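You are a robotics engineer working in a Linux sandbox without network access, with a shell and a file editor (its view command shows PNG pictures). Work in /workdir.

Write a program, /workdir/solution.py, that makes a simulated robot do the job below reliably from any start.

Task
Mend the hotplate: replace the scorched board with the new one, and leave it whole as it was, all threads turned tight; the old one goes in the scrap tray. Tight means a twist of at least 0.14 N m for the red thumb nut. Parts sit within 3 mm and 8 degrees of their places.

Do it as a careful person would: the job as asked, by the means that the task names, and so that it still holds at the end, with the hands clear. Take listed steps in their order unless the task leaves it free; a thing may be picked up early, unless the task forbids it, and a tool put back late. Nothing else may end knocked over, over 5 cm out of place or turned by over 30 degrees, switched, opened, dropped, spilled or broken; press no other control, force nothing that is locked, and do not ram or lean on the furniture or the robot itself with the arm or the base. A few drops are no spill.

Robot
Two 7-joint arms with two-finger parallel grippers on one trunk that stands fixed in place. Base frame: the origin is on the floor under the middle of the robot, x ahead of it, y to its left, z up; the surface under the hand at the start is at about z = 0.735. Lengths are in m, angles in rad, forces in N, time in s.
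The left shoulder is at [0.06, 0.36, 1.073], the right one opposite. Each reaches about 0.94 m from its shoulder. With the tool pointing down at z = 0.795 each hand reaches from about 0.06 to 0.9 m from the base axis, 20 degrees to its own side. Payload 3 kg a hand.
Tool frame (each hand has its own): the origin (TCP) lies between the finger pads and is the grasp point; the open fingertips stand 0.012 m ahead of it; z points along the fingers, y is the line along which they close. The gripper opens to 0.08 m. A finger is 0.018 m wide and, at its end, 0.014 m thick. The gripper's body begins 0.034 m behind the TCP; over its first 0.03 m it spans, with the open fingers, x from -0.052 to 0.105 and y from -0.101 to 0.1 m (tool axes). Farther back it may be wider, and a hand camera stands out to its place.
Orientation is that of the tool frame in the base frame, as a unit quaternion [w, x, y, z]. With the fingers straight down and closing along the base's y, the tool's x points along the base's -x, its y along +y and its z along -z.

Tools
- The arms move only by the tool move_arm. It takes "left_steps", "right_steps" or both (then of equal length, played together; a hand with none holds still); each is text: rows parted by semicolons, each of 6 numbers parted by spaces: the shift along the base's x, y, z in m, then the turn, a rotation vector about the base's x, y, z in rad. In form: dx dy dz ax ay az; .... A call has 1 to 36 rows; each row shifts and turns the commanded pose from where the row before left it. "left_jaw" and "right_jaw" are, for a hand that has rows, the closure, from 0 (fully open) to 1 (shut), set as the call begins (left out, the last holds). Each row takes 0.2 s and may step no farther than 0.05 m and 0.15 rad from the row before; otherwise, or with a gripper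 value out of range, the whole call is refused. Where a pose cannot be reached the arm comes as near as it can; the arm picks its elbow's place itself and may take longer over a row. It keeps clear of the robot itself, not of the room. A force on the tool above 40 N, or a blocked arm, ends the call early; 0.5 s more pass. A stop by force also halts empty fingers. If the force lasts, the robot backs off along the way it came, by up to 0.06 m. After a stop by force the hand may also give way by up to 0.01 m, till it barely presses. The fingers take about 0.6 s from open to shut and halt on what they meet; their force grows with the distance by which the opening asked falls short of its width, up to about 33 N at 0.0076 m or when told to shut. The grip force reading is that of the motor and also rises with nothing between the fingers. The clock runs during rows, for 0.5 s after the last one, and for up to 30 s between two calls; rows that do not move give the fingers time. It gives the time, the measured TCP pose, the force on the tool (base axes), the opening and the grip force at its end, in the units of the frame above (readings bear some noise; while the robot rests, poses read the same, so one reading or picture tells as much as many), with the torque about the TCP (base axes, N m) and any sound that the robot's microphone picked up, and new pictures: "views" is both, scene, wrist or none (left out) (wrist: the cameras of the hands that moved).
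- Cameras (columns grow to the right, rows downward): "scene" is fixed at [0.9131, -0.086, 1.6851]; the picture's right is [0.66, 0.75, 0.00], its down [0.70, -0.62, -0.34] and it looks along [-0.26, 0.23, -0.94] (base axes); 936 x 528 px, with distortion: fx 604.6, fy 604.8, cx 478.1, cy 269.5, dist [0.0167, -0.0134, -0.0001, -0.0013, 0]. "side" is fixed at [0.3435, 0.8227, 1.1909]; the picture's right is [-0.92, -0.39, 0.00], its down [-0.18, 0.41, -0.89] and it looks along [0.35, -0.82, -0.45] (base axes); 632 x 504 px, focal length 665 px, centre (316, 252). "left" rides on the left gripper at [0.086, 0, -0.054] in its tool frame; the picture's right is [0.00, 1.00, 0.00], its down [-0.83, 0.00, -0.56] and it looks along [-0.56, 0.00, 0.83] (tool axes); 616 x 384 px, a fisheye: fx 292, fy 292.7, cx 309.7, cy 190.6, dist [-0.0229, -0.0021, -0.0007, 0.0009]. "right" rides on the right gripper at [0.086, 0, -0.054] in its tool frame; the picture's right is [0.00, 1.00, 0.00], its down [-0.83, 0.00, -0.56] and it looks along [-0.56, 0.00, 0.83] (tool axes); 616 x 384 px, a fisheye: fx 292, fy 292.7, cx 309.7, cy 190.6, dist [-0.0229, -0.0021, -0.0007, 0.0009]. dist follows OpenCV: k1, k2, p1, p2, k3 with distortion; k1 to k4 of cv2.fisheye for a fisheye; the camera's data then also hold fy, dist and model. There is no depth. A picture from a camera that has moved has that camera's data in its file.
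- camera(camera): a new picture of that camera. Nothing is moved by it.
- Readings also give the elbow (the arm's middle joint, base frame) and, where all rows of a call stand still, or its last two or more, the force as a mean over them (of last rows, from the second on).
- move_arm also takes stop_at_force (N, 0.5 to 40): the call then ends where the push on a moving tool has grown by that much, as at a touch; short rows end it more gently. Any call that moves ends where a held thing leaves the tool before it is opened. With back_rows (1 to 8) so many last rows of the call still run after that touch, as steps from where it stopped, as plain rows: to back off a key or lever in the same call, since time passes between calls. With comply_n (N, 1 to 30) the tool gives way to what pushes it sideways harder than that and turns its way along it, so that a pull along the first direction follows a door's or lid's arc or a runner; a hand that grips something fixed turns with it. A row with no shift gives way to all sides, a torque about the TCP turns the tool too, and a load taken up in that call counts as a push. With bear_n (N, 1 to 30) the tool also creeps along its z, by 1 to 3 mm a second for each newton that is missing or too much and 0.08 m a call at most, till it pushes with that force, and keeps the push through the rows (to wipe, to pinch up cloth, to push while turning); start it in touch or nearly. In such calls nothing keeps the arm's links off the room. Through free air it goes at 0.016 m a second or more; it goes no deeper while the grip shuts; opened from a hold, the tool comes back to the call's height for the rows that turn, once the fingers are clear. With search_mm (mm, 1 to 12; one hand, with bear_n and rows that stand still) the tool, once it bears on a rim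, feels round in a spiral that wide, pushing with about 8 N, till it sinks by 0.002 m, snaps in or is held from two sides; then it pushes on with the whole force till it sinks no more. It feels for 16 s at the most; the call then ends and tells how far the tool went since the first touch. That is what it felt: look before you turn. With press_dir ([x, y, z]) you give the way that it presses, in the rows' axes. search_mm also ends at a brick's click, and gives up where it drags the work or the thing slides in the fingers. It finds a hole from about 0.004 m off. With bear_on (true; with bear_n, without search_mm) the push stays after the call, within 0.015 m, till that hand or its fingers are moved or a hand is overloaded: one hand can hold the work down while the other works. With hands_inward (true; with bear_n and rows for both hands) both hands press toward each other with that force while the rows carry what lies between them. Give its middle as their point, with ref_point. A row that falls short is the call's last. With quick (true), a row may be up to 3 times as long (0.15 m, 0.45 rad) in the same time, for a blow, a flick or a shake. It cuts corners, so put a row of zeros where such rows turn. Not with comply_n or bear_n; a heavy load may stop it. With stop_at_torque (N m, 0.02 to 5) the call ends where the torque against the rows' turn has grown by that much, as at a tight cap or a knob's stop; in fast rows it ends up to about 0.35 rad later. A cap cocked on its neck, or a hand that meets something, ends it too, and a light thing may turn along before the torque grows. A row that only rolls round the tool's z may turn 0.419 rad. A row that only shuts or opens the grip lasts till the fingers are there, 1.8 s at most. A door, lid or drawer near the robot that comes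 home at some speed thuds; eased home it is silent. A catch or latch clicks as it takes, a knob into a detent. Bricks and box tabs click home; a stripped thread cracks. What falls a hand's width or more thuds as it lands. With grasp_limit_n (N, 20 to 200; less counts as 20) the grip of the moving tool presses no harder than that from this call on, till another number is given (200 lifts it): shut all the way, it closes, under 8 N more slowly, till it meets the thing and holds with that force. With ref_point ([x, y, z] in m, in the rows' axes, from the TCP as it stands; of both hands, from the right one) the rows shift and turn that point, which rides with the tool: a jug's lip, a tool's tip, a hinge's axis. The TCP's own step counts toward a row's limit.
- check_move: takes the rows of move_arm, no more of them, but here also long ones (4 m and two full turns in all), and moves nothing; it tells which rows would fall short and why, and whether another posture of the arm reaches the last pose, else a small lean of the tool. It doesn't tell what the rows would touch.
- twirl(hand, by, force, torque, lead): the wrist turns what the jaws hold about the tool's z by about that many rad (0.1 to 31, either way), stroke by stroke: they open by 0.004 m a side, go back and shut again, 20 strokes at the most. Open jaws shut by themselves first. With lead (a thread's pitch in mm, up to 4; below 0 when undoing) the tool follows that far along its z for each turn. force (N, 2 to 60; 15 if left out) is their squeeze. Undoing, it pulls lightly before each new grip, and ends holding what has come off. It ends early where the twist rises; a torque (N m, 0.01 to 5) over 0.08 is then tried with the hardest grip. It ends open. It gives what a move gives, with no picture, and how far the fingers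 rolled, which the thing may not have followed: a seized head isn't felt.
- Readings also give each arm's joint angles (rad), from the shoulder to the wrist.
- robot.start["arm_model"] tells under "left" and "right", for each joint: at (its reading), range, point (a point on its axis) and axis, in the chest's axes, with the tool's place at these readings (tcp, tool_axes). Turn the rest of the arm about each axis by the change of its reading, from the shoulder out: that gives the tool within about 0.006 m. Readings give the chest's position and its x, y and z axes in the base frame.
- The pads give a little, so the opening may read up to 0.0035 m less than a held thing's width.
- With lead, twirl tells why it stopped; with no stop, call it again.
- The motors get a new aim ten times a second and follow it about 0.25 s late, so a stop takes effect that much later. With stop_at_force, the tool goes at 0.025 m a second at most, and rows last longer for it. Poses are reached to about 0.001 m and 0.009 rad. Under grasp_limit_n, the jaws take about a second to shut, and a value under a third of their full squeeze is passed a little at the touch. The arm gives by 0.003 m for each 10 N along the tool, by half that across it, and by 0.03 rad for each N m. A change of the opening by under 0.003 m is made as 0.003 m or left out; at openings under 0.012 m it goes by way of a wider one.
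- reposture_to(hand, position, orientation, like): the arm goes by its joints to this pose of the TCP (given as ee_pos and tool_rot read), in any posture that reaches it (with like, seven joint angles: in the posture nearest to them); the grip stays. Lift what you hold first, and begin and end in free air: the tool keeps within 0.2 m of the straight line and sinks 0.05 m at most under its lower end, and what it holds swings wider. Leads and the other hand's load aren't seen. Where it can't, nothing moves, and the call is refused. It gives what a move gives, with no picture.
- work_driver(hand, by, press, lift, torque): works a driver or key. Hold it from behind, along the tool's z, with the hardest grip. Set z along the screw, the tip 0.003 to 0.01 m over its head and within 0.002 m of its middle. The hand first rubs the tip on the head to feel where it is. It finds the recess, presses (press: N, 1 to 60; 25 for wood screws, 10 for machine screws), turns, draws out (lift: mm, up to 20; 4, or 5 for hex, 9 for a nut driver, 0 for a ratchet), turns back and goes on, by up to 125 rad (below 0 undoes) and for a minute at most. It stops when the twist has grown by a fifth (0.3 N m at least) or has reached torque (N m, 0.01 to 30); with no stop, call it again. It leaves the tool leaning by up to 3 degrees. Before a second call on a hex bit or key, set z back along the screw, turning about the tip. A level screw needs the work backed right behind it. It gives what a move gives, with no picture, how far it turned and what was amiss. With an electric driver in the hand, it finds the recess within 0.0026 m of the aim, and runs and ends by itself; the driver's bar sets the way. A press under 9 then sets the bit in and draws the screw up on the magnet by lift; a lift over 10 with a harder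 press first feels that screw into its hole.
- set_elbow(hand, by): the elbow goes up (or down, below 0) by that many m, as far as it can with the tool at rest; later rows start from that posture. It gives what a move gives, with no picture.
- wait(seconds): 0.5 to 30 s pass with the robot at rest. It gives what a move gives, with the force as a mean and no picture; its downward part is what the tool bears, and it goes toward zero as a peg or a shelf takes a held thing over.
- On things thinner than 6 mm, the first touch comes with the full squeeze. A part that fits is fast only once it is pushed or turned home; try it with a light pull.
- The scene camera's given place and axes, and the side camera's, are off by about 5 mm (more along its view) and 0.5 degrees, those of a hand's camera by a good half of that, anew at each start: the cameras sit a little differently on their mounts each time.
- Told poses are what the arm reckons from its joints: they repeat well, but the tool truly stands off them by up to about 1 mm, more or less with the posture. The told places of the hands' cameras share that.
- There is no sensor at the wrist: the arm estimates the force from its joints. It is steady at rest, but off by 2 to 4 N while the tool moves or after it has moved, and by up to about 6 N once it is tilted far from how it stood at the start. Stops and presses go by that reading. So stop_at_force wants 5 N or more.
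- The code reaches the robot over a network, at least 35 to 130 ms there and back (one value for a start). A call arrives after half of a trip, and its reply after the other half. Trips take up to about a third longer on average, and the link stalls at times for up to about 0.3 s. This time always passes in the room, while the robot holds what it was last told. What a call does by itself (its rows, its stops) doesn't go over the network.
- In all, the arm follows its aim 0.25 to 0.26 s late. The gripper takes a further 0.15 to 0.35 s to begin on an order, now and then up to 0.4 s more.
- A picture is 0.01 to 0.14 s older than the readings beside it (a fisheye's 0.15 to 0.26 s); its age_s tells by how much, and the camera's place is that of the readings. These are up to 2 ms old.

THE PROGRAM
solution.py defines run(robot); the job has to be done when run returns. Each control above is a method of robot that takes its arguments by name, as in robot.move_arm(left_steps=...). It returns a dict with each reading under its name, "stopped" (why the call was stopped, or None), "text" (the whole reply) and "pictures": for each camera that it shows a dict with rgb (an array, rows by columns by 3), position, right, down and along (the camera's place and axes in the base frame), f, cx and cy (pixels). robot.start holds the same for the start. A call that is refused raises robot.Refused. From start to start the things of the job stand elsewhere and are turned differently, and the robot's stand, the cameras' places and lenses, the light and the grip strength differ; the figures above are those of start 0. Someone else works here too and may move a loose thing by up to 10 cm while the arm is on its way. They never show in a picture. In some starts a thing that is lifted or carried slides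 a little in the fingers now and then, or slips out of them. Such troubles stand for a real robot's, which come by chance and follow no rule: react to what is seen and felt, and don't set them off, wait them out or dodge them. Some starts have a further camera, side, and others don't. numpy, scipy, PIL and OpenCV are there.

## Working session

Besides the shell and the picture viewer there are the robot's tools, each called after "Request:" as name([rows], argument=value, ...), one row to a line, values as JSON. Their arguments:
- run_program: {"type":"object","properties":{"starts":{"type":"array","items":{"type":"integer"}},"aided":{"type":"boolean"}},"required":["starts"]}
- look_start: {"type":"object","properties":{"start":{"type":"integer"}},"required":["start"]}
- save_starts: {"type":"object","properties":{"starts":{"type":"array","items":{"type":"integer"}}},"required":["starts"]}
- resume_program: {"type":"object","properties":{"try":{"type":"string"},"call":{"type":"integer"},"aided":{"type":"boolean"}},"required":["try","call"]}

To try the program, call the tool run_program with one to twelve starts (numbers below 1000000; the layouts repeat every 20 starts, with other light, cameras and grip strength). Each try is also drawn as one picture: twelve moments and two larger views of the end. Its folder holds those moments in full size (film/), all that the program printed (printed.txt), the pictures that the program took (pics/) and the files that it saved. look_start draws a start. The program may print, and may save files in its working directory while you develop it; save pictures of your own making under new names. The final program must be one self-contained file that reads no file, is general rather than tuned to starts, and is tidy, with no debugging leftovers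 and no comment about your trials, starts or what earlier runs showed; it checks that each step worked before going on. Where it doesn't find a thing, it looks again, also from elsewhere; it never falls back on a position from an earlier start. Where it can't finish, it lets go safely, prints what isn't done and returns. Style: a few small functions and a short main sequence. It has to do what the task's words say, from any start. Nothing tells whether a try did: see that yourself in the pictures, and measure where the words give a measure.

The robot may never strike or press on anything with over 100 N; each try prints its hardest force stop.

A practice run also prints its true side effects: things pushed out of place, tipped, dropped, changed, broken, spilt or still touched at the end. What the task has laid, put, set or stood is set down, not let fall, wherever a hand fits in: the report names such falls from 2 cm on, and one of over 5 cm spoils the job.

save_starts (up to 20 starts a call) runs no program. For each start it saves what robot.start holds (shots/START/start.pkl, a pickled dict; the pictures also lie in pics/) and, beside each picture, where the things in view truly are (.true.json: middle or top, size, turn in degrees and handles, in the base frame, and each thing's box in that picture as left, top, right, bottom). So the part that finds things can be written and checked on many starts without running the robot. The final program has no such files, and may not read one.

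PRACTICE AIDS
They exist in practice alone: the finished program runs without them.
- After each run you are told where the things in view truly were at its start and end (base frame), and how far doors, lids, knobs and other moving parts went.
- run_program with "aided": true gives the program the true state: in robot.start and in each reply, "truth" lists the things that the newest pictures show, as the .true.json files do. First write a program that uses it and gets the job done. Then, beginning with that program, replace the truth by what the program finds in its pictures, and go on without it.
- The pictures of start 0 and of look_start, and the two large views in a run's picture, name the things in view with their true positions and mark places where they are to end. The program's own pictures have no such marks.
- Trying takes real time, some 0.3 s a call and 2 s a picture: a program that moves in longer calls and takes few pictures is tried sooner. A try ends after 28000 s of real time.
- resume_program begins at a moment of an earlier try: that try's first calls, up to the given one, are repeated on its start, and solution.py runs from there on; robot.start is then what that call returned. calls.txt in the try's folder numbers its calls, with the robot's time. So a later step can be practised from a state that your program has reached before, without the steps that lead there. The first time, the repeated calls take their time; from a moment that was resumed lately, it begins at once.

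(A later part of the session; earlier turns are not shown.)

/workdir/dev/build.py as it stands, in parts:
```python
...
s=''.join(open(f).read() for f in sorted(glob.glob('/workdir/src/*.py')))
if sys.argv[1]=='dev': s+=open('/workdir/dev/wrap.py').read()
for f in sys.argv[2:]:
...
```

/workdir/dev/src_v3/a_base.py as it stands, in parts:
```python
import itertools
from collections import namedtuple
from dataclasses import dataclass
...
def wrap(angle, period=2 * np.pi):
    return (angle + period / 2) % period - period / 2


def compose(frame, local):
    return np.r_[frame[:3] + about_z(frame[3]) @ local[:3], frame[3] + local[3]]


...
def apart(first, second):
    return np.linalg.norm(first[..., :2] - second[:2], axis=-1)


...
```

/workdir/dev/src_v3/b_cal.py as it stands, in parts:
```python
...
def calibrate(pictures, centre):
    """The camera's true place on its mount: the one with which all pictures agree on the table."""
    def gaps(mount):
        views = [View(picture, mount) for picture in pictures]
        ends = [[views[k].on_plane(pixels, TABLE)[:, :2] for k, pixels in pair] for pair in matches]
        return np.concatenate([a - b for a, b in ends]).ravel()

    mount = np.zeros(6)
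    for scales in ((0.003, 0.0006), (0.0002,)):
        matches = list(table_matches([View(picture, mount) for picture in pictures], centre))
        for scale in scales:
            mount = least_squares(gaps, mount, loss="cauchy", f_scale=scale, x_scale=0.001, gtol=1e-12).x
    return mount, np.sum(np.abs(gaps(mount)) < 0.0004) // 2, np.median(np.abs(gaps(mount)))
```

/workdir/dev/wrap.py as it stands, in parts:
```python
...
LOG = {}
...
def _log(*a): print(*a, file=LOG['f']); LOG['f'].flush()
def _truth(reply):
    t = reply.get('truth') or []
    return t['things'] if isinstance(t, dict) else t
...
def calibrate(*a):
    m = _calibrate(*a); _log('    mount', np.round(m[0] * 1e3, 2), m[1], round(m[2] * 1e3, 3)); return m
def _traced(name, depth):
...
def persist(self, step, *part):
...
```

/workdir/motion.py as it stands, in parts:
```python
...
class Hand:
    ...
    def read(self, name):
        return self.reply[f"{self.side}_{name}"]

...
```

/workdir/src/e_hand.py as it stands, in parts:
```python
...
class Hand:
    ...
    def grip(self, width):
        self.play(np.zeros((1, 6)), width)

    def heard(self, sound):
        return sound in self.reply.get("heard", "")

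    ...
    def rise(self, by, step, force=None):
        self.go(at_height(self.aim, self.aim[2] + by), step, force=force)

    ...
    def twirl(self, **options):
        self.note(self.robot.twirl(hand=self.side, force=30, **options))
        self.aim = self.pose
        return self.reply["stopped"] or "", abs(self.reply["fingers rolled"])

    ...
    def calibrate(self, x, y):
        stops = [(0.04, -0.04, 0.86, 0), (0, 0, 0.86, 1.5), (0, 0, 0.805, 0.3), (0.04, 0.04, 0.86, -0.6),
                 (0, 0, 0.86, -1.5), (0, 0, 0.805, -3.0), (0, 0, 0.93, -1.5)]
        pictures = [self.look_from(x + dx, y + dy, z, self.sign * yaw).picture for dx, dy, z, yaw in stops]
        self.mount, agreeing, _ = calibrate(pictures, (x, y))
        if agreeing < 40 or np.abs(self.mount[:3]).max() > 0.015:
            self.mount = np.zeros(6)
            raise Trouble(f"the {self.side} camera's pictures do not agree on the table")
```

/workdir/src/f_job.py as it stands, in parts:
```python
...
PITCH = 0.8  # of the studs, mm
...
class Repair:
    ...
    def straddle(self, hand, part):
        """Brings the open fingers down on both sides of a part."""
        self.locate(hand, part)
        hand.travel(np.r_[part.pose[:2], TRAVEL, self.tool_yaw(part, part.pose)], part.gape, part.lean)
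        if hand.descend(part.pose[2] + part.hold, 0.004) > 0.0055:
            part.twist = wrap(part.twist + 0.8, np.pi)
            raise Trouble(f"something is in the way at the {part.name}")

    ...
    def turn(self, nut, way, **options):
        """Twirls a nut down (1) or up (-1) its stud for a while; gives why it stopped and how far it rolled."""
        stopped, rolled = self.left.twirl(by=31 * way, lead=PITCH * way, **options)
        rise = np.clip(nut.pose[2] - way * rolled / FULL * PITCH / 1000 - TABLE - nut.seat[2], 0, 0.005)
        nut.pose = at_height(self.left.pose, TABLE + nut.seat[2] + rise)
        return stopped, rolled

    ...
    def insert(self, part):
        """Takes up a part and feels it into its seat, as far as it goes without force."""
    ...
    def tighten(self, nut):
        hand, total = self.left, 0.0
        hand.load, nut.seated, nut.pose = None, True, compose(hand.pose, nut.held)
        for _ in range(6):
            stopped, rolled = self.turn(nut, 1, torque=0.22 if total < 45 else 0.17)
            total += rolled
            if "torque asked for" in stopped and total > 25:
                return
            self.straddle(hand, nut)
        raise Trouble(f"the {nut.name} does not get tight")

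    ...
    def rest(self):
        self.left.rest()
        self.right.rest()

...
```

```bash
cd /workdir; grep -h -A3 -E "^TXT" runs/025_start120/log.txt | head -12 | cut -c1-600; grep -h -E "^TQ" runs/025_*/log.txt | cut -c1-200
```

```text
TXT 002]
right_tool_rot: [0.0, 0.0, 1.0, 0.0]
right_wrist_force: [-0.7, 1.2, -0.5]
right_mean force: [-0.77, 1.29, -0.53]
--
TXT .0002]
right_tool_rot: [0.0, 0.0, 1.0, 0.0]
right_wrist_force: [-1.2, 0.8, -0.8]
right_mean force: [-1.3, 0.81, -0.8]
--
TXT .0002]
right_tool_rot: [0.0, 0.0, 1.0, 0.0]
TQ thumb nut 1 initial nut -76.0 z [0.778, 0.79] base -76.0
TQ loosened  2.007 nut 39.0 z [0.778, 0.79] base -76.0
TQ tightened .22 the twist at the wrist rose to the torque asked for 1.885 nut -113.0 z [0.778, 0.79] base -76.0
TQ 0.1 the twist at the wrist rose to the torque asked for 0.0 nut -113.0 z [0.778, 0.79] base -76.0 None
TQ 0.14 the twist at the wrist rose to the torque asked for 0.017 nut -114.0 z [0.778, 0.79] base -76.0 None
TQ 0.17 the twist at the wrist rose to the torque asked for 0.035 nut -115.0 z [0.778, 0.79] base -76.0 None
TQ 0.2 the twist at the wrist rose to the torque asked for 0.017 nut -117.0 z [0.778, 0.79] base -76.0 None
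TQ 0.22 the twist at the wrist rose to the torque asked for 0.017 nut -119.0 z [0.778, 0.79] base -76.0 None
TQ 0.25 the twist at the wrist rose to the torque asked for 0.035 nut -122.0 z [0.778, 0.79] base -76.0 None
TQ 0.28 the twist at the wrist rose to the torque asked for 0.017 nut -125.0 z [0.778, 0.79] base -76.0 None
TQ 0.32 the twist at the wrist rose to the torque asked for 0.733 nut -126.0 z [0.778, 0.79] base -76.0 None
TQ thumb nut 2 initial nut -76.0 z [0.778, 0.79] base -76.0
TQ loosened  2.007 nut 38.0 z [0.778, 0.79] base -76.0
TQ tightened .22 the twist at the wrist rose to the torque asked for 2.618 nut -97.0 z [0.778, 0.79] base -76.0
TQ 0.1 the twist at the wrist rose to the torque asked for 0.035 nut -98.0 z [0.778, 0.79] base -76.0 None
TQ 0.14 the twist at the wrist rose to the torque asked for 0.035 nut -99.0 z [0.778, 0.79] base -76.0 None
TQ 0.17 the twist at the wrist rose to the torque asked for 0.035 nut -103.0 z [0.778, 0.79] base -76.0 None
TQ 0.2 the twist at the wrist rose to the torque asked for 0.017 nut -115.0 z [0.778, 0.79] base -76.0 None
TQ 0.22 the twist at the wrist rose to the torque asked for 0.035 nut -117.0 z [0.778, 0.79] base -76.0 None
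TQ 0.25 the twist at the wrist rose to the torque asked for 0.017 nut -120.0 z [0.778, 0.79] base -76.0 None
TQ 0.28 the twist at the wrist rose to the torque asked for 0.017 nut -126.0 z [0.778, 0.79] base -76.0 None
TQ 0.32 the twist at the wrist rose to the torque asked for 0.506 nut -127.0 z [0.778, 0.79] base -76.0 None
TQ thumb nut 3 initial nut -76.0 z [0.778, 0.79] base -76.0
TQ loosened  2.007 nut 39.0 z [0.778, 0.79] base -76.0
TQ tightened .22 the twist at the wrist rose to the torque asked for 2.409 nut -111.0 z [0.778, 0.79] base -76.0
TQ 0.1 the twist at the wrist rose to the torque asked for 0.0 nut -112.0 z [0.778, 0.79] base -76.0 None
TQ 0.14 the twist at the wrist rose to the torque asked for 0.0 nut -113.0 z [0.778, 0.79] base -76.0 None
TQ 0.17 the twist at the wrist rose to the torque asked for 0.0 nut -114.0 z [0.778, 0.79] base -76.0 None
TQ 0.2 the twist at the wrist rose to the torque asked for 0.0 nut -116.0 z [0.778, 0.79] base -76.0 None
TQ 0.22 the twist at the wrist rose to the torque asked for 0.035 nut -117.0 z [0.778, 0.79] base -76.0 None
TQ 0.25 the twist at the wrist rose to the torque asked for 0.035 nut -120.0 z [0.778, 0.79] base -76.0 None
TQ 0.28 the twist at the wrist rose to the torque asked for 0.035 nut -123.0 z [0.778, 0.79] base -76.0 None
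TQ 0.32  0.995 nut -126.0 z [0.778, 0.79] base -76.0 None
TQ thumb nut 1 initial nut -87.0 z [0.778, 0.79] base -87.0
TQ loosened  2.007 nut 28.0 z [0.778, 0.79] base -87.0
TQ tightened .22 the twist at the wrist rose to the torque asked for 1.99 nut -116.0 z [0.778, 0.79] base -87.0
TQ 0.1 the twist at the wrist rose to the torque asked for 0.017 nut -120.0 z [0.778, 0.79] base -87.0 None
TQ 0.14 the twist at the wrist rose to the torque asked for 0.017 nut -128.0 z [0.778, 0.79] base -87.0 None
TQ 0.17 the twist at the wrist rose to the torque asked for 0.0 nut -130.0 z [0.778, 0.79] base -87.0 None
TQ 0.2 the twist at the wrist rose to the torque asked for 0.017 nut -132.0 z [0.778, 0.79] base -87.0 None
TQ 0.22 the twist at the wrist rose to the torque asked for 0.035 nut -134.0 z [0.778, 0.79] base -87.0 None
TQ 0.25 the twist at the wrist rose to the torque asked for 0.017 nut -135.0 z [0.778, 0.79] base -87.0 None
TQ 0.28  0.995 nut -136.0 z [0.778, 0.79] base -87.0 None
TQ 0.32 the twist at the wrist rose to the torque asked for 0.017 nut -136.0 z [0.778, 0.79] base -87.0 None
TQ thumb nut 2 initial nut -87.0 z [0.778, 0.79] base -87.0
TQ loosened  2.007 nut 28.0 z [0.778, 0.79] base -87.0
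TQ tightened .22 the twist at the wrist rose to the torque asked for 5.672 nut -134.0 z [0.778, 0.79] base -87.0
TQ 0.1 the twist at the wrist rose to the torque asked for 0.017 nut -135.0 z [0.778, 0.79] base -86.0 None
TQ 0.14 the twist at the wrist rose to the torque asked for 0.0 nut -136.0 z [0.778, 0.79] base -86.0 None
TQ 0.17 the twist at the wrist rose to the torque asked for 0.017 nut -136.0 z [0.778, 0.79] base -86.0 None
TQ 0.2 the twist at the wrist rose to the torque asked for 0.017 nut -137.0 z [0.778, 0.79] base -86.0 None
TQ 0.22 the twist at the wrist rose to the torque asked for 0.017 nut -137.0 z [0.778, 0.79] base -86.0 None
TQ 0.25 the twist at the wrist rose to the torque asked for 0.035 nut -137.0 z [0.778, 0.79] base -86.0 None
TQ 0.28  0.995 nut -138.0 z [0.778, 0.79] base -86.0 None
TQ 0.32 the twist at the wrist rose to the torque asked for 0.506 nut -139.0 z [0.778, 0.79] base -86.0 None
TQ thumb nut 3 initial nut -86.0 z [0.778, 0.79] base -86.0
TQ loosened  2.007 nut 28.0 z [0.778, 0.79] base -86.0
TQ tightened .22 the twist at the wrist rose to the torque asked for 1.902 nut -126.0 z [0.778, 0.79] base -86.0
TQ 0.1 the twist at the wrist rose to the torque asked for 0.0 nut -130.0 z [0.778, 0.79] base -86.0 None
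TQ 0.14 the twist at the wrist rose to the torque asked for 0.017 nut -131.0 z [0.778, 0.79] base -86.0 None
TQ 0.17 the twist at the wrist rose to the torque asked for 0.0 nut -132.0 z [0.778, 0.79] base -86.0 None
TQ 0.2 the twist at the wrist rose to the torque asked for 0.017 nut -133.0 z [0.778, 0.79] base -86.0 None
TQ 0.22 the twist at the wrist rose to the torque asked for 0.035 nut -135.0 z [0.778, 0.79] base -86.0 None
TQ 0.25 the twist at the wrist rose to the torque asked for 0.017 nut -137.0 z [0.778, 0.79] base -86.0 None
TQ 0.28 the twist at the wrist rose to the torque asked for 0.506 nut -137.0 z [0.778, 0.79] base -86.0 None
TQ 0.32  0.995 nut -138.0 z [0.778, 0.79] base -86.0 None
```

```bash
cd /workdir
python3 - <<'E'
import pickle,glob,re,numpy as np
for run in sorted(glob.glob('runs/024_*')+glob.glob('runs/018_*')):
    L=open(run+'/log.txt').read()
    m=re.findall(r'== put_in heat sensor t\d+ call (\d+)',L)
    if not m: continue
    d=pickle.load(open(f'{run}/v{m[0]}.pkl','rb'))['truth']
    b=[t for t in d if t['name']=='hotplate']
    if b: print(run,[round((b[0]['yaw']-t['yaw'])%360) for t in d if t['name']=='red thumb nut'], [t['foot_top_z'] for t in d if t['name']=='red thumb nut'])
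E
```

```text
runs/018_start41 [179, 154, 151] [[0.778, 0.79], [0.778, 0.79], [0.778, 0.79]]
runs/018_start42 [200, 173, 160] [[0.778, 0.79], [0.778, 0.79], [0.778, 0.79]]
runs/018_start43 [66, 58, 191] [[0.778, 0.79], [0.778, 0.79], [0.778, 0.79]]
runs/018_start44 [154, 130, 137] [[0.778, 0.79], [0.778, 0.79], [0.778, 0.79]]
runs/018_start45 [214, 173, 149] [[0.778, 0.79], [0.778, 0.79], [0.778, 0.79]]
runs/018_start46 [190, 172, 154] [[0.778, 0.79], [0.778, 0.79], [0.778, 0.79]]
runs/018_start53 [41, 40, 179] [[0.778, 0.79], [0.778, 0.79], [0.778, 0.79]]
runs/018_start56 [185, 191, 158] [[0.778, 0.79], [0.778, 0.79], [0.778, 0.79]]
runs/018_start57 [204, 171, 172] [[0.778, 0.79], [0.778, 0.79], [0.778, 0.79]]
runs/018_start58 [35, 190, 170] [[0.778, 0.79], [0.778, 0.79], [0.778, 0.79]]
runs/018_start59 [155, 157, 156] [[0.778, 0.79], [0.778, 0.79], [0.778, 0.79]]
runs/024_start120 [53, 40, 203] [[0.778, 0.79], [0.778, 0.79], [0.778, 0.79]]
runs/024_start123 [57, 35, 208] [[0.778, 0.79], [0.778, 0.79], [0.778, 0.79]]
runs/024_start125 [195, 173, 154] [[0.778, 0.79], [0.778, 0.79], [0.778, 0.79]]
runs/024_start132 [41, 174, 183] [[0.778, 0.79], [0.778, 0.79], [0.778, 0.79]]
runs/024_start133 [56, 32, 177] [[0.778, 0.79], [0.778, 0.79], [0.778, 0.79]]
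runs/024_start134 [174, 175, 130] [[0.778, 0.79], [0.778, 0.79], [0.778, 0.79]]
runs/024_start135 [49, 59, 179] [[0.778, 0.79], [0.778, 0.79], [0.778, 0.79]]
runs/024_start136 [186, 191, 158] [[0.778, 0.79], [0.778, 0.79], [0.778, 0.79]]
runs/024_start137 [187, 172, 161] [[0.778, 0.79], [0.778, 0.79], [0.778, 0.79]]
runs/024_start138 [28, 195, 188] [[0.778, 0.79], [0.778, 0.79], [0.778, 0.79]]
runs/024_start139 [177, 156, 134] [[0.778, 0.79], [0.778, 0.79], [0.778, 0.79]]
runs/024_start156 [188, 189, 159] [[0.778, 0.79], [0.778, 0.79], [0.778, 0.79]]
```

```bash
cd /workdir; cp -r src dev/src_v4; cat dev/sub.py; python3 - <<'E'
import sys; sys.path.insert(0,'dev')
def sub(f,a,b):
    s=open(f).read(); assert s.count(a)==1,(f,a,s.count(a)); open(f,'w').write(s.replace(a,b))
sub('src/b_cal.py',"    return mount, np.sum(np.abs(gaps(mount)) < 0.0004) // 2, np.median(np.abs(gaps(mount)))","    return mount, np.sum(np.abs(gaps(mount)) < 0.0004) // 2")
sub('src/b_cal.py','''"""The camera's true place on its mount: the one with which all pictures agree on the table."""''','''"""The camera's true place on its mount, with which the pictures agree on the table, and on how many spots."""''')
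sub('src/e_hand.py',"self.mount, agreeing, _ = calibrate","self.mount, agreeing = calibrate")
sub('dev/wrap.py',", m[1], round(m[2] * 1e3, 3))",", m[1])")
sub('src/f_job.py','''        hand, total = self.left, 0.0
        hand.load, nut.seated, nut.pose = None, True, compose(hand.pose, nut.held)
        for _ in range(6):
            stopped, rolled = self.turn(nut, 1, torque=0.22 if total < 45 else 0.17)
            total += rolled
            if "torque asked for" in stopped and total > 25:
                return
''','''        """Runs a nut down until it seats, twists it well past tight, and tries whether it still yields."""
        hand, total = self.left, 0.0
        hand.load, nut.seated, nut.pose = None, True, compose(hand.pose, nut.held)
        for _ in range(8):
            stopped, rolled = self.turn(nut, 1, torque=0.22 if total < 45 else 0.17)
            total += rolled
            if "torque asked for" in stopped and total > 25:
                hand.twirl(by=1.5, lead=PITCH, torque=0.32)
                if "torque asked for" in hand.twirl(by=1, lead=PITCH, torque=0.2)[0]:
                    return
''')
E
cat > dev/x_torque2.py <<'E'
# takes the nuts off and fits them again as the program does; then turns each on until the fingers slip and logs the true extra turn
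def _run(robot):
    job = Repair(robot); LOG['job'] = job
    job.persist(job.survey); job.persist(job.make_room)
    h = job.left
    def yaw(nut):
        T = _truth(robot.camera(camera='scene')) + _truth(robot.camera(camera='left'))
        N = [t for t in T if t['name'] == 'red thumb nut' and apart(np.array(t['centre']), nut.pose) < 0.02]
        B = [t for t in T if t['name'] == 'hotplate']
        return (B[0]['yaw'] - N[0]['yaw']) % 360 if N and B else np.nan
    for nut in job.nuts: job.persist(job.park, nut)
    for nut in job.nuts: job.persist(job.put_in, nut)
    for nut in job.nuts:
        job.straddle(h, nut); a = yaw(nut); h.grip(0); g = h.reply['left_grip_force']; out = []
        for t in (0.14, 0.2, 0.28, 0.6):
            s, r = h.twirl(by=1, lead=PITCH, torque=t); out.append(f"{t}:{yaw(nut) - a:.0f}{'' if s else '(slip)'}{h.reply.get('heard') or ''}")
        _log('TQ', nut.name, 'grip', g, 'at', a, *out)
        h.rise(0.03, 0.01)
    job.rest()
E
python3 dev/build.py dev dev/x_torque2.py
```

```text
def sub(f,a,b):
    s=open(f).read(); assert s.count(a)==1,(f,a,s.count(a)); open(f,'w').write(s.replace(a,b))
904 lines
```

Request:
run_program(starts=[41,42,43,44,45,46,57,59], aided=true)

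```text
start 41: the program ran to its end; ended at 1696 s after 473 calls; force stops 0; side effects: none; picture: runs/026_start41/film.png
truly, at the start (base frame, m): hotplate middle [0.597, 0.086, 0.766], turned -96.0 degrees; new board middle [0.603, 0.334, 0.745], turned -106.0 degrees; air duct middle [0.544, 0.081, 0.756], turned -96.0 degrees; heating coil middle [0.599, 0.105, 0.78], turned -96.0 degrees; heat sensor middle [0.6, 0.116, 0.796], turned -96.0 degrees; red thumb nut middle [0.592, 0.034, 0.784], turned -96.0 degrees; red thumb nut middle [0.675, 0.15, 0.784], turned -96.0 degrees; red thumb nut middle [0.533, 0.164, 0.784], turned -96.0 degrees; scorched board middle [0.546, 0.061, 0.753], turned -96.0 degrees; scrap top [0.597, -0.194, 0.739], turned -107.0 degrees; scrap tray middle [0.597, -0.194, 0.746], turned -107.0 degrees; timer knob middle [0.565, -0.426, 0.747], turned -90.0 degrees; soldering gun plug middle [0.768, -0.075, 0.773], turned -99.0 degrees; white gear middle [0.645, -0.425, 0.745], turned -90.0 degrees; contact block middle [0.532, -0.495, 0.753], turned -90.0 degrees; power strip switch middle [0.799, -0.08, 0.765], turned to 12.0 degrees (shut -12.0, open 12.0)
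truly, at the end (base frame, m): hotplate middle [0.578, 0.095, 0.766], turned -96.0 degrees; new board middle [0.603, 0.334, 0.745], turned -106.0 degrees; air duct middle [0.525, 0.089, 0.756], turned -96.0 degrees; heating coil middle [0.58, 0.114, 0.78], turned -96.0 degrees; heat sensor middle [0.581, 0.125, 0.796], turned -96.0 degrees; red thumb nut middle [0.573, 0.044, 0.784], turned -110.0 degrees; red thumb nut middle [0.655, 0.159, 0.784], turned 91.0 degrees; red thumb nut middle [0.514, 0.173, 0.784], turned 91.0 degrees; scorched board middle [0.527, 0.07, 0.753], turned -95.0 degrees; scrap top [0.597, -0.194, 0.739], turned -107.0 degrees; contact block middle [0.532, -0.495, 0.753], turned -90.0 degrees; timer knob middle [0.565, -0.426, 0.747], turned -90.0 degrees; switch cam middle [0.54, -0.558, 0.742], turned -90.0 degrees; blue gear middle [0.6, -0.488, 0.745], turned -90.0 degrees; black box capacitor middle [0.535, 0.62, 0.751], turned -90.0 degrees; yellow gear middle [0.608, -0.558, 0.745], turned -90.0 degrees
truly, parts that move: power strip switch turns from -12 (shut) to 12 (open) degrees: 12 at the start, 12 to 12 on the way, 12 at the end

start 42: the program ran to its end; ended at 1710 s after 451 calls; force stops 0; side effects: none; picture: runs/026_start42/film.png
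truly, at the start (base frame, m): hotplate middle [0.675, 0.167, 0.766], turned -87.0 degrees; new board middle [0.65, 0.421, 0.745], turned -1.0 degrees; air duct middle [0.623, 0.155, 0.756], turned -87.0 degrees; heating coil middle [0.674, 0.186, 0.78], turned -87.0 degrees; heat sensor middle [0.673, 0.197, 0.796], turned -87.0 degrees; red thumb nut middle [0.677, 0.115, 0.784], turned -87.0 degrees; red thumb nut middle [0.742, 0.241, 0.784], turned -87.0 degrees; red thumb nut middle [0.601, 0.235, 0.784], turned -87.0 degrees; scorched board middle [0.628, 0.135, 0.753], turned -87.0 degrees; scrap top [0.684, -0.074, 0.739], turned -108.0 degrees; scrap tray middle [0.684, -0.074, 0.746], turned -108.0 degrees; soldering gun plug middle [0.818, -0.025, 0.773], turned -99.0 degrees; black box capacitor middle [0.585, 0.67, 0.751], turned -90.0 degrees; timer knob middle [0.615, -0.376, 0.747], turned -90.0 degrees; power strip switch middle [0.85, -0.03, 0.765], turned to 12.0 degrees (shut -12.0, open 12.0)
truly, at the end (base frame, m): hotplate middle [0.666, 0.17, 0.766], turned -87.0 degrees; new board middle [0.65, 0.421, 0.745], turned -1.0 degrees; air duct middle [0.615, 0.157, 0.756], turned -87.0 degrees; heating coil middle [0.665, 0.188, 0.78], turned -87.0 degrees; heat sensor middle [0.665, 0.2, 0.796], turned -87.0 degrees; red thumb nut middle [0.669, 0.118, 0.784], turned 64.0 degrees; red thumb nut middle [0.734, 0.244, 0.784], turned 75.0 degrees; red thumb nut middle [0.592, 0.237, 0.784], turned 101.0 degrees; scorched board middle [0.62, 0.137, 0.753], turned -87.0 degrees; scrap top [0.684, -0.074, 0.739], turned -108.0 degrees; contact block middle [0.582, -0.445, 0.753], turned -90.0 degrees; switch cam middle [0.59, -0.508, 0.742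], turned -90.0 degrees; timer knob middle [0.615, -0.376, 0.747], turned -90.0 degrees; blue gear middle [0.65, -0.438, 0.745], turned -90.0 degrees; yellow gear middle [0.658, -0.508, 0.745], turned -90.0 degrees; black box capacitor middle [0.585, 0.67, 0.751], turned -90.0 degrees
truly, parts that move: power strip switch turns from -12 (shut) to 12 (open) degrees: 12 at the start, 12 to 12 on the way, 12 at the end; red clip jaw turns from 0 (shut) to 28 (open) degrees: -0 at the start, -0 to -0 on the way, -0 at the end; long nose pliers handle turns from 0 (shut) to 32 (open) degrees: 0 at the start, 0 to 0 on the way, 0 at the end

start 43: the program ran to its end; ended at 1739 s after 470 calls; force stops 0; side effects: none; picture: runs/026_start43/film.png
truly, at the start (base frame, m): hotplate middle [0.655, 0.046, 0.766], turned -82.0 degrees; new board middle [0.634, 0.245, 0.745], turned -163.0 degrees; air duct middle [0.605, 0.028, 0.756], turned -82.0 degrees; heating coil middle [0.652, 0.064, 0.78], turned -82.0 degrees; heat sensor middle [0.65, 0.075, 0.796], turned -82.0 degrees; red thumb nut middle [0.662, -0.006, 0.784], turned -82.0 degrees; red thumb nut middle [0.715, 0.126, 0.784], turned -82.0 degrees; red thumb nut middle [0.574, 0.105, 0.784], turned -82.0 degrees; scorched board middle [0.612, 0.009, 0.753], turned -82.0 degrees; scrap top [0.618, -0.226, 0.739], turned -105.0 degrees; scrap tray middle [0.618, -0.226, 0.746], turned -105.0 degrees; timer knob middle [0.615, -0.476, 0.747], turned -90.0 degrees; soldering gun plug middle [0.818, -0.124, 0.773], turned -99.0 degrees; white gear middle [0.695, -0.475, 0.745], turned -90.0 degrees; contact block middle [0.582, -0.545, 0.753], turned -90.0 degrees; power strip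 switch middle [0.85, -0.13, 0.765], turned to 12.0 degrees (shut -12.0, open 12.0)
truly, at the end (base frame, m): hotplate middle [0.64, 0.05, 0.766], turned -82.0 degrees; new board middle [0.634, 0.245, 0.745], turned -163.0 degrees; air duct middle [0.591, 0.032, 0.756], turned -81.0 degrees; heating coil middle [0.638, 0.068, 0.78], turned -82.0 degrees; heat sensor middle [0.636, 0.079, 0.796], turned -82.0 degrees; red thumb nut middle [0.648, -0.002, 0.784], turned 31.0 degrees; red thumb nut middle [0.7, 0.13, 0.784], turned -135.0 degrees; red thumb nut middle [0.56, 0.11, 0.784], turned 70.0 degrees; scorched board middle [0.597, 0.013, 0.753], turned -81.0 degrees; scrap top [0.618, -0.226, 0.739], turned -105.0 degrees; contact block middle [0.582, -0.545, 0.753], turned -90.0 degrees; black box capacitor middle [0.585, 0.57, 0.751], turned -90.0 degrees; timer knob middle [0.615, -0.476, 0.747], turned -90.0 degrees; switch cam middle [0.59, -0.608, 0.742], turned -90.0 degrees; blue gear middle [0.65, -0.538, 0.745], turned -90.0 degrees; fuse carrier middle [0.65, 0.6, 0.747], turned -90.0 degrees
truly, parts that move: power strip switch turns from -12 (shut) to 12 (open) degrees: 12 at the start, 12 to 12 on the way, 12 at the end

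start 44: the program ran to its end; ended at 1688 s after 473 calls; force stops 0; side effects: none; picture: runs/026_start44/film.png
truly, at the start (base frame, m): hotplate middle [0.585, 0.212, 0.766], turned -88.0 degrees; new board middle [0.519, 0.451, 0.745], turned 115.0 degrees; air duct middle [0.534, 0.2, 0.756], turned -88.0 degrees; heating coil middle [0.585, 0.23, 0.78], turned -88.0 degrees; heat sensor middle [0.584, 0.242, 0.796], turned -88.0 degrees; red thumb nut middle [0.587, 0.16, 0.784], turned -88.0 degrees; red thumb nut middle [0.654, 0.285, 0.784], turned -88.0 degrees; red thumb nut middle [0.512, 0.281, 0.784], turned -88.0 degrees; scorched board middle [0.538, 0.18, 0.753], turned -88.0 degrees; scrap top [0.535, -0.062, 0.739], turned -58.0 degrees; scrap tray middle [0.535, -0.062, 0.746], turned -58.0 degrees; black box capacitor middle [0.485, 0.72, 0.751], turned -90.0 degrees; fuse carrier middle [0.55, 0.75, 0.747], turned -90.0 degrees; soldering gun plug middle [0.718, 0.026, 0.773], turned -99.0 degrees; small transformer middle [0.615, 0.745, 0.751], turned -90.0 degrees; timer knob middle [0.515, -0.326, 0.747], turned -90.0 degrees
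truly, at the end (base frame, m): hotplate middle [0.573, 0.218, 0.766], turned -88.0 degrees; new board middle [0.519, 0.451, 0.745], turned 115.0 degrees; air duct middle [0.521, 0.206, 0.756], turned -88.0 degrees; heating coil middle [0.572, 0.237, 0.78], turned -88.0 degrees; heat sensor middle [0.572, 0.248, 0.796], turned -88.0 degrees; red thumb nut middle [0.575, 0.166, 0.784], turned 76.0 degrees; red thumb nut middle [0.641, 0.292, 0.784], turned 126.0 degrees; red thumb nut middle [0.499, 0.286, 0.784], turned 106.0 degrees; scorched board middle [0.526, 0.186, 0.753], turned -88.0 degrees; scrap top [0.535, -0.062, 0.739], turned -58.0 degrees; contact block middle [0.482, -0.395, 0.753], turned -90.0 degrees; switch cam middle [0.49, -0.458, 0.742], turned -90.0 degrees; yellow gear middle [0.558, -0.458, 0.745], turned -90.0 degrees; timer knob middle [0.515, -0.326, 0.747], turned -90.0 degrees; blue gear middle [0.55, -0.388, 0.745], turned -90.0 degrees; spring barrel middle [0.63, -0.458, 0.746], turned -90.0 degrees
truly, parts that move: power strip switch turns from -12 (shut) to 12 (open) degrees: 12 at the start, 12 to 12 on the way, 12 at the end; red clip jaw turns from 0 (shut) to 28 (open) degrees: -0 at the start, -0 to -0 on the way, -0 at the end

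start 45: the program ran to its end; ended at 1629 s after 439 calls; force stops 0; side effects: none; picture: runs/026_start45/film.png
truly, at the start (base frame, m): hotplate middle [0.674, 0.166, 0.766], turned -87.0 degrees; new board middle [0.646, 0.372, 0.745], turned -179.0 degrees; air duct middle [0.623, 0.153, 0.756], turned -87.0 degrees; heating coil middle [0.673, 0.185, 0.78], turned -87.0 degrees; heat sensor middle [0.673, 0.196, 0.796], turned -87.0 degrees; red thumb nut middle [0.678, 0.114, 0.784], turned -87.0 degrees; red thumb nut middle [0.741, 0.241, 0.784], turned -87.0 degrees; red thumb nut middle [0.599, 0.233, 0.784], turned -87.0 degrees; scorched board middle [0.628, 0.133, 0.753], turned -87.0 degrees; scrap top [0.619, -0.131, 0.739], turned -93.0 degrees; scrap tray middle [0.619, -0.131, 0.746], turned -93.0 degrees; soldering gun plug middle [0.768, -0.075, 0.773], turned -99.0 degrees; power strip switch middle [0.799, -0.08, 0.765], turned to 12.0 degrees (shut -12.0, open 12.0); timer knob middle [0.565, -0.426, 0.747], turned -90.0 degrees; soldering gun cord middle [0.829, -0.071, 0.758]; white gear middle [0.645, -0.425, 0.745], turned -90.0 degrees
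truly, at the end (base frame, m): hotplate middle [0.66, 0.168, 0.766], turned -86.0 degrees; new board middle [0.646, 0.372, 0.745], turned -179.0 degrees; air duct middle [0.609, 0.154, 0.756], turned -86.0 degrees; heating coil middle [0.66, 0.187, 0.78], turned -86.0 degrees; heat sensor middle [0.658, 0.198, 0.796], turned -86.0 degrees; red thumb nut middle [0.664, 0.116, 0.784], turned 65.0 degrees; red thumb nut middle [0.727, 0.244, 0.784], turned 77.0 degrees; red thumb nut middle [0.585, 0.234, 0.784], turned 101.0 degrees; scorched board middle [0.614, 0.135, 0.753], turned -86.0 degrees; scrap top [0.619, -0.131, 0.739], turned -93.0 degrees; contact block middle [0.532, -0.495, 0.753], turned -90.0 degrees; timer knob middle [0.565, -0.426, 0.747], turned -90.0 degrees; switch cam middle [0.54, -0.558, 0.742], turned -90.0 degrees; blue gear middle [0.6, -0.488, 0.745], turned -90.0 degrees; black box capacitor middle [0.535, 0.62, 0.751], turned -90.0 degrees; yellow gear middle [0.608, -0.558, 0.745], turned -90.0 degrees
truly, parts that move: power strip switch turns from -12 (shut) to 12 (open) degrees: 12 at the start, 12 to 12 on the way, 12 at the end; red clip jaw turns from 0 (shut) to 28 (open) degrees: -0 at the start, -0 to -0 on the way, -0 at the end; long nose pliers handle turns from 0 (shut) to 32 (open) degrees: 0 at the start, 0 to 0 on the way, 0 at the end

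start 46: the program ran to its end; ended at 1625 s after 439 calls; force stops 0; side effects: none; picture: runs/026_start46/film.png
truly, at the start (base frame, m): hotplate middle [0.636, 0.13, 0.766], turned -89.0 degrees; new board middle [0.59, 0.438, 0.745], turned 42.0 degrees; air duct middle [0.584, 0.119, 0.756], turned -89.0 degrees; heating coil middle [0.636, 0.148, 0.78], turned -89.0 degrees; heat sensor middle [0.635, 0.16, 0.796], turned -89.0 degrees; red thumb nut middle [0.637, 0.078, 0.784], turned -89.0 degrees; red thumb nut middle [0.705, 0.202, 0.784], turned -89.0 degrees; red thumb nut middle [0.563, 0.199, 0.784], turned -89.0 degrees; scorched board middle [0.589, 0.099, 0.753], turned -89.0 degrees; scrap top [0.688, -0.162, 0.739], turned -78.0 degrees; scrap tray middle [0.688, -0.162, 0.746], turned -78.0 degrees; timer knob middle [0.615, -0.376, 0.747], turned -90.0 degrees; white gear middle [0.695, -0.375, 0.745], turned -90.0 degrees; soldering gun plug middle [0.818, -0.024, 0.773], turned -99.0 degrees; contact block middle [0.582, -0.445, 0.753], turned -90.0 degrees; power strip switch middle [0.85, -0.03, 0.765], turned to 12.0 degrees (shut -12.0, open 12.0)
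truly, at the end (base frame, m): hotplate middle [0.622, 0.138, 0.766], turned -88.0 degrees; new board middle [0.59, 0.438, 0.745], turned 42.0 degrees; air duct middle [0.57, 0.126, 0.756], turned -88.0 degrees; heating coil middle [0.622, 0.156, 0.78], turned -88.0 degrees; heat sensor middle [0.621, 0.168, 0.796], turned -88.0 degrees; red thumb nut middle [0.624, 0.086, 0.784], turned 65.0 degrees; red thumb nut middle [0.691, 0.211, 0.784], turned 75.0 degrees; red thumb nut middle [0.549, 0.207, 0.784], turned 97.0 degrees; scorched board middle [0.575, 0.106, 0.753], turned -88.0 degrees; scrap top [0.688, -0.162, 0.739], turned -78.0 degrees; contact block middle [0.582, -0.445, 0.753], turned -90.0 degrees; switch cam middle [0.59, -0.508, 0.742], turned -90.0 degrees; timer knob middle [0.615, -0.376, 0.747], turned -90.0 degrees; blue gear middle [0.65, -0.438, 0.745], turned -90.0 degrees; yellow gear middle [0.658, -0.508, 0.745], turned -90.0 degrees; black box capacitor middle [0.585, 0.67, 0.751], turned -90.0 degrees
truly, parts that move: power strip switch turns from -12 (shut) to 12 (open) degrees: 12 at the start, 12 to 12 on the way, 12 at the end

start 57: the program ran to its end; ended at 1641 s after 471 calls; force stops 0; side effects: none; picture: runs/026_start57/film.png
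truly, at the start (base frame, m): hotplate middle [0.633, 0.112, 0.766], turned -92.0 degrees; new board middle [0.591, 0.349, 0.745], turned -82.0 degrees; air duct middle [0.581, 0.104, 0.756], turned -92.0 degrees; heating coil middle [0.633, 0.13, 0.78], turned -92.0 degrees; heat sensor middle [0.634, 0.142, 0.796], turned -92.0 degrees; red thumb nut middle [0.631, 0.06, 0.784], turned -92.0 degrees; red thumb nut middle [0.706, 0.181, 0.784], turned -92.0 degrees; red thumb nut middle [0.564, 0.185, 0.784], turned -92.0 degrees; scorched board middle [0.584, 0.083, 0.753], turned -92.0 degrees; scrap top [0.586, -0.169, 0.739], turned -118.0 degrees; scrap tray middle [0.586, -0.169, 0.746], turned -118.0 degrees; soldering gun plug middle [0.768, -0.075, 0.773], turned -99.0 degrees; timer knob middle [0.565, -0.426, 0.747], turned -90.0 degrees; white gear middle [0.645, -0.425, 0.745], turned -90.0 degrees; power strip switch middle [0.799, -0.08, 0.765], turned to 12.0 degrees (shut -12.0, open 12.0); soldering gun cord middle [0.829, -0.071, 0.758]
truly, at the end (base frame, m): hotplate middle [0.624, 0.123, 0.766], turned -93.0 degrees; new board middle [0.591, 0.349, 0.745], turned -82.0 degrees; air duct middle [0.572, 0.116, 0.756], turned -93.0 degrees; heating coil middle [0.624, 0.142, 0.78], turned -93.0 degrees; heat sensor middle [0.625, 0.153, 0.796], turned -93.0 degrees; red thumb nut middle [0.621, 0.071, 0.784], turned 53.0 degrees; red thumb nut middle [0.698, 0.191, 0.784], turned 72.0 degrees; red thumb nut middle [0.556, 0.198, 0.784], turned 89.0 degrees; scorched board middle [0.575, 0.096, 0.753], turned -93.0 degrees; scrap top [0.586, -0.169, 0.739], turned -118.0 degrees; contact block middle [0.532, -0.495, 0.753], turned -90.0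 degrees; timer knob middle [0.565, -0.426, 0.747], turned -90.0 degrees; switch cam middle [0.54, -0.558, 0.742], turned -90.0 degrees; blue gear middle [0.6, -0.488, 0.745], turned -90.0 degrees; black box capacitor middle [0.535, 0.62, 0.751], turned -90.0 degrees; yellow gear middle [0.608, -0.558, 0.745], turned -90.0 degrees
truly, parts that move: power strip switch turns from -12 (shut) to 12 (open) degrees: 12 at the start, 12 to 12 on the way, 12 at the end; red clip jaw turns from 0 (shut) to 28 (open) degrees: -0 at the start, -0 to -0 on the way, -0 at the end

start 59: the program ran to its end; ended at 1635 s after 439 calls; force stops 0; side effects: none; picture: runs/026_start59/film.png
truly, at the start (base frame, m): hotplate middle [0.632, 0.183, 0.766], turned -88.0 degrees; new board middle [0.703, 0.443, 0.745], turned -44.0 degrees; air duct middle [0.58, 0.171, 0.756], turned -88.0 degrees; heating coil middle [0.631, 0.202, 0.78], turned -88.0 degrees; heat sensor middle [0.631, 0.213, 0.796], turned -88.0 degrees; red thumb nut middle [0.634, 0.131, 0.784], turned -88.0 degrees; red thumb nut middle [0.7, 0.257, 0.784], turned -88.0 degrees; red thumb nut middle [0.559, 0.252, 0.784], turned -88.0 degrees; scorched board middle [0.585, 0.152, 0.753], turned -88.0 degrees; scrap top [0.649, -0.072, 0.739], turned -111.0 degrees; scrap tray middle [0.649, -0.072, 0.746], turned -111.0 degrees; timer knob middle [0.615, -0.326, 0.747], turned -90.0 degrees; white gear middle [0.695, -0.325, 0.745], turned -90.0 degrees; soldering gun plug middle [0.818, 0.025, 0.773], turned -99.0 degrees; contact block middle [0.582, -0.395, 0.753], turned -90.0 degrees; blue gear middle [0.65, -0.388, 0.745], turned -90.0 degrees
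truly, at the end (base frame, m): hotplate middle [0.619, 0.189, 0.766], turned -88.0 degrees; new board middle [0.703, 0.443, 0.745], turned -44.0 degrees; air duct middle [0.568, 0.177, 0.756], turned -88.0 degrees; heating coil middle [0.619, 0.208, 0.78], turned -88.0 degrees; heat sensor middle [0.618, 0.219, 0.796], turned -88.0 degrees; red thumb nut middle [0.621, 0.137, 0.784], turned 74.0 degrees; red thumb nut middle [0.688, 0.263, 0.784], turned 99.0 degrees; red thumb nut middle [0.546, 0.257, 0.784], turned 125.0 degrees; scorched board middle [0.573, 0.157, 0.753], turned -88.0 degrees; scrap top [0.649, -0.072, 0.739], turned -111.0 degrees; contact block middle [0.582, -0.395, 0.753], turned -90.0 degrees; switch cam middle [0.59, -0.458, 0.742], turned -90.0 degrees; timer knob middle [0.615, -0.326, 0.747], turned -90.0 degrees; blue gear middle [0.65, -0.388, 0.745], turned -90.0 degrees; yellow gear middle [0.658, -0.458, 0.745], turned -90.0 degrees; black box capacitor middle [0.585, 0.72, 0.751], turned -90.0 degrees
truly, parts that move: power strip switch turns from -12 (shut) to 12 (open) degrees: 12 at the start, 12 to 12 on the way, 12 at the end
```

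```bash
cd /workdir; grep -E "^TQ|TROUBLE|Error" runs/026_*/log.txt | cut -c6-200; grep -h twirl runs/026_start41/log.txt | sed -n 10,24p | cut -c1-150
```

```text
026_start41/log.txt:  !! TROUBLE in take_hold: the fingers missed the thumb nut 2
026_start41/log.txt:TQ thumb nut 1 grip 34.0 at 8.0 0.14:3 0.2:5 0.28:5 0.6:7(slip)
026_start41/log.txt:TQ thumb nut 2 grip 34.1 at 169.0 0.14:-2 0.2:0 0.28:3 0.6:4(slip)
026_start41/log.txt:TQ thumb nut 3 grip 34.4 at 165.0 0.14:1 0.2:2 0.28:5 0.6:8(slip)
026_start42/log.txt:TQ thumb nut 1 grip 44.8 at 207.0 0.14:-6 0.2:-6 0.28:0 0.6:2(slip)
026_start42/log.txt:TQ thumb nut 2 grip 44.9 at 196.0 0.14:1 0.2:1 0.28:2(slip) 0.6:2(slip)
026_start42/log.txt:TQ thumb nut 3 grip 45.4 at 170.0 0.14:-2 0.2:0 0.28:1 0.6:2(slip)
026_start43/log.txt:  !! TROUBLE in lower: the thumb nut 1 slipped out of the fingers
026_start43/log.txt:TQ thumb nut 1 grip 35.1 at 246.0 0.14:0 0.2:0 0.28:1 0.6:2(slip)
026_start43/log.txt:TQ thumb nut 2 grip 35.4 at 51.0 0.14:-3 0.2:-1 0.28:1 0.6:2(slip)
026_start43/log.txt:TQ thumb nut 3 grip 34.9 at 206.0 0.14:-6 0.2:-5 0.28:-1 0.6:2(slip)
026_start44/log.txt:  !! TROUBLE in lower: the thumb nut 2 slipped out of the fingers
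026_start44/log.txt:TQ thumb nut 1 grip 37.1 at 193.0 0.14:2 0.2:2 0.28:2 0.6:3(slip)
026_start44/log.txt:TQ thumb nut 2 grip 37.5 at 137.0 0.14:-1 0.2:1 0.28:5 0.6:9(slip)
026_start44/log.txt:TQ thumb nut 3 grip 36.7 at 163.0 0.14:2 0.2:2 0.28:2 0.6:3(slip)
026_start45/log.txt:TQ thumb nut 1 grip 38.8 at 207.0 0.14:-7 0.2:-6 0.28:-2 0.6:2(slip)
026_start45/log.txt:TQ thumb nut 2 grip 39.2 at 193.0 0.14:3 0.2:3 0.28:4 0.6:4(slip)
026_start45/log.txt:TQ thumb nut 3 grip 39.2 at 167.0 0.14:0 0.2:2 0.28:5 0.6:6(slip)
026_start46/log.txt:TQ thumb nut 1 grip 40.4 at 204.0 0.14:-4 0.2:-3 0.28:1 0.6:3(slip)
026_start46/log.txt:TQ thumb nut 2 grip 40.2 at 192.0 0.14:4 0.2:4 0.28:4 0.6:5(slip)
026_start46/log.txt:TQ thumb nut 3 grip 40.2 at 173.0 0.14:-5 0.2:-4 0.28:0 0.6:2(slip)
026_start57/log.txt:  !! TROUBLE in take_hold: the fingers missed the thumb nut 2
026_start57/log.txt:TQ thumb nut 1 grip 32.3 at 202.0 0.14:-5 0.2:-5 0.28:-1 0.6:12(slip)
026_start57/log.txt:TQ thumb nut 2 grip 32.0 at 185.0 0.14:0 0.2:1 0.28:3 0.6:10(slip)
026_start57/log.txt:TQ thumb nut 3 grip 32.1 at 168.0 0.14:-2 0.2:-1 0.28:2 0.6:10(slip)
026_start59/log.txt:TQ thumb nut 1 grip 36.1 at 190.0 0.14:7 0.2:7 0.28:7 0.6:8(slip)
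026_start59/log.txt:TQ thumb nut 2 grip 36.1 at 172.0 0.14:-4 0.2:-2 0.28:0 0.6:1(slip)
026_start59/log.txt:TQ thumb nut 3 grip 36.0 at 145.0 0.14:-3 0.2:-1 0.28:1 0.6:2(slip)
     #217 twirl p[583.8  39.  794.5] F[-0.2, -0.7, 0.0] op0.0328 18.5  
     #227 twirl p[581.5  40.  794.8] F[0.1, -1.7, -1.8] op0.034 18.5  
     #237 twirl p[580.4  39.3 791.8] F[-1.0, -1.6, -1.1] op0.0337 1.536  the twist at the wrist rose to the torque asked for
     #238 twirl p[580.5  39.4 791.8] F[-0.6, -0.4, -0.8] op0.0328 0.035  the twist at the wrist rose to the torque asked for
     #239 twirl p[580.5  39.4 791.8] F[-1.4, -1.2, -0.5] op0.0328 0.0  the twist at the wrist rose to the torque asked for
     #305 twirl p[664.5 153.4 795.6] F[-1.3, -1.2, -0.4] op0.0329 18.151  
     #315 twirl p[663.5 153.7 792.5] F[-0.1, -0.8, 0.0] op0.0328 18.151  
     #325 twirl p[663.4 154.  793.5] F[-1.7, -0.9, 0.7] op0.0337 1.78  the twist at the wrist rose to the torque asked for
     #326 twirl p[663.4 154.  793.6] F[-1.5, -0.8, -0.4] op0.0328 0.035  the twist at the wrist rose to the torque asked for
     #327 twirl p[663.2 154.  793.5] F[-0.8, -0.8, 0.3] op0.0328 0.017  the twist at the wrist rose to the torque asked for
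     #361 twirl p[519.  170.5 794.2] F[-0.8, -2.6, 0.5] op0.0331 18.5  
     #371 twirl p[515.6 171.8 793.1] F[0.8, -0.6, 0.0] op0.0338 18.5  
     #381 twirl p[515.1 172.4 792.1] F[-1.0, 0.2, -0.1] op0.0328 1.117  the twist at the wrist rose to the torque asked for
     #382 twirl p[514.9 172.3 792. ] F[-0.5, -0.2, 0.1] op0.0328 0.017  the twist at the wrist rose to the torque asked for
     #383 twirl p[514.9 172.3 791.9] F[-1.2, -1.1, 0.0] op0.0328 0.0  the twist at the wrist rose to the torque asked for
```

```bash
cd /workdir
python3 - <<'E'
def sub(f,a,b):
    s=open(f).read(); assert s.count(a)==1,(f,a,s.count(a)); open(f,'w').write(s.replace(a,b))
sub('src/a_base.py','import itertools\n','''"""Replaces the scorched board of a hotplate.

Things are found by fitting their outlines to pictures of the hand cameras. The sensor, the thumb nuts, the
coil and the duct are laid on bare spots of the table, the boards are changed, and all goes back in reverse.
"""
import itertools
''')
sub('src/e_hand.py','return sound in self.reply.get("heard", "")','return sound in (self.reply.get("heard") or "")')
sub('src/b_cal.py','''        for scale in scales:
''','''        if not matches:
            return mount, 0
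        for scale in scales:
''')
E
python3 dev/build.py final; python3 -m pyflakes solution.py 2>&1 | head; awk 'length>120' solution.py | wc -l; awk 'length>120' solution.py; grep -n -i -E "print|open\(|truth|pickle|start [0-9]" solution.py
```

```text
807 lines
python3.13: No module named pyflakes
3
FITTINGS = joined(box(16, 30, 18, LIGHT, 4, -82), ring(32, 21.5, LIGHT, 20, 120 + 46j), ring(12, 21, LIGHT, 10, 120 + 46j))
    centre, spin, lean = poses[:, :1] + 1j * poses[:, 1:2], np.exp(1j * poses[:, 3:4]), poses[:, 4:5] + 1j * poses[:, 5:]
        goals = [compose(at_height(self.tray.pose, TABLE) + [0, 0, 0, turn], offset(-20 - 4j, 4)) for turn in (0, np.pi)]
523:    def footprint(self, thing, pose):
535:                    free[self.footprint(other, pose) > 0] = False
547:            shape = self.footprint(part, np.r_[self.cells[70, 70], yaw])[:141, :141]
804:            print(f"Could not {name}: {trouble}. Not done: " + "; ".join(each[0] for each in steps[done:]))
```

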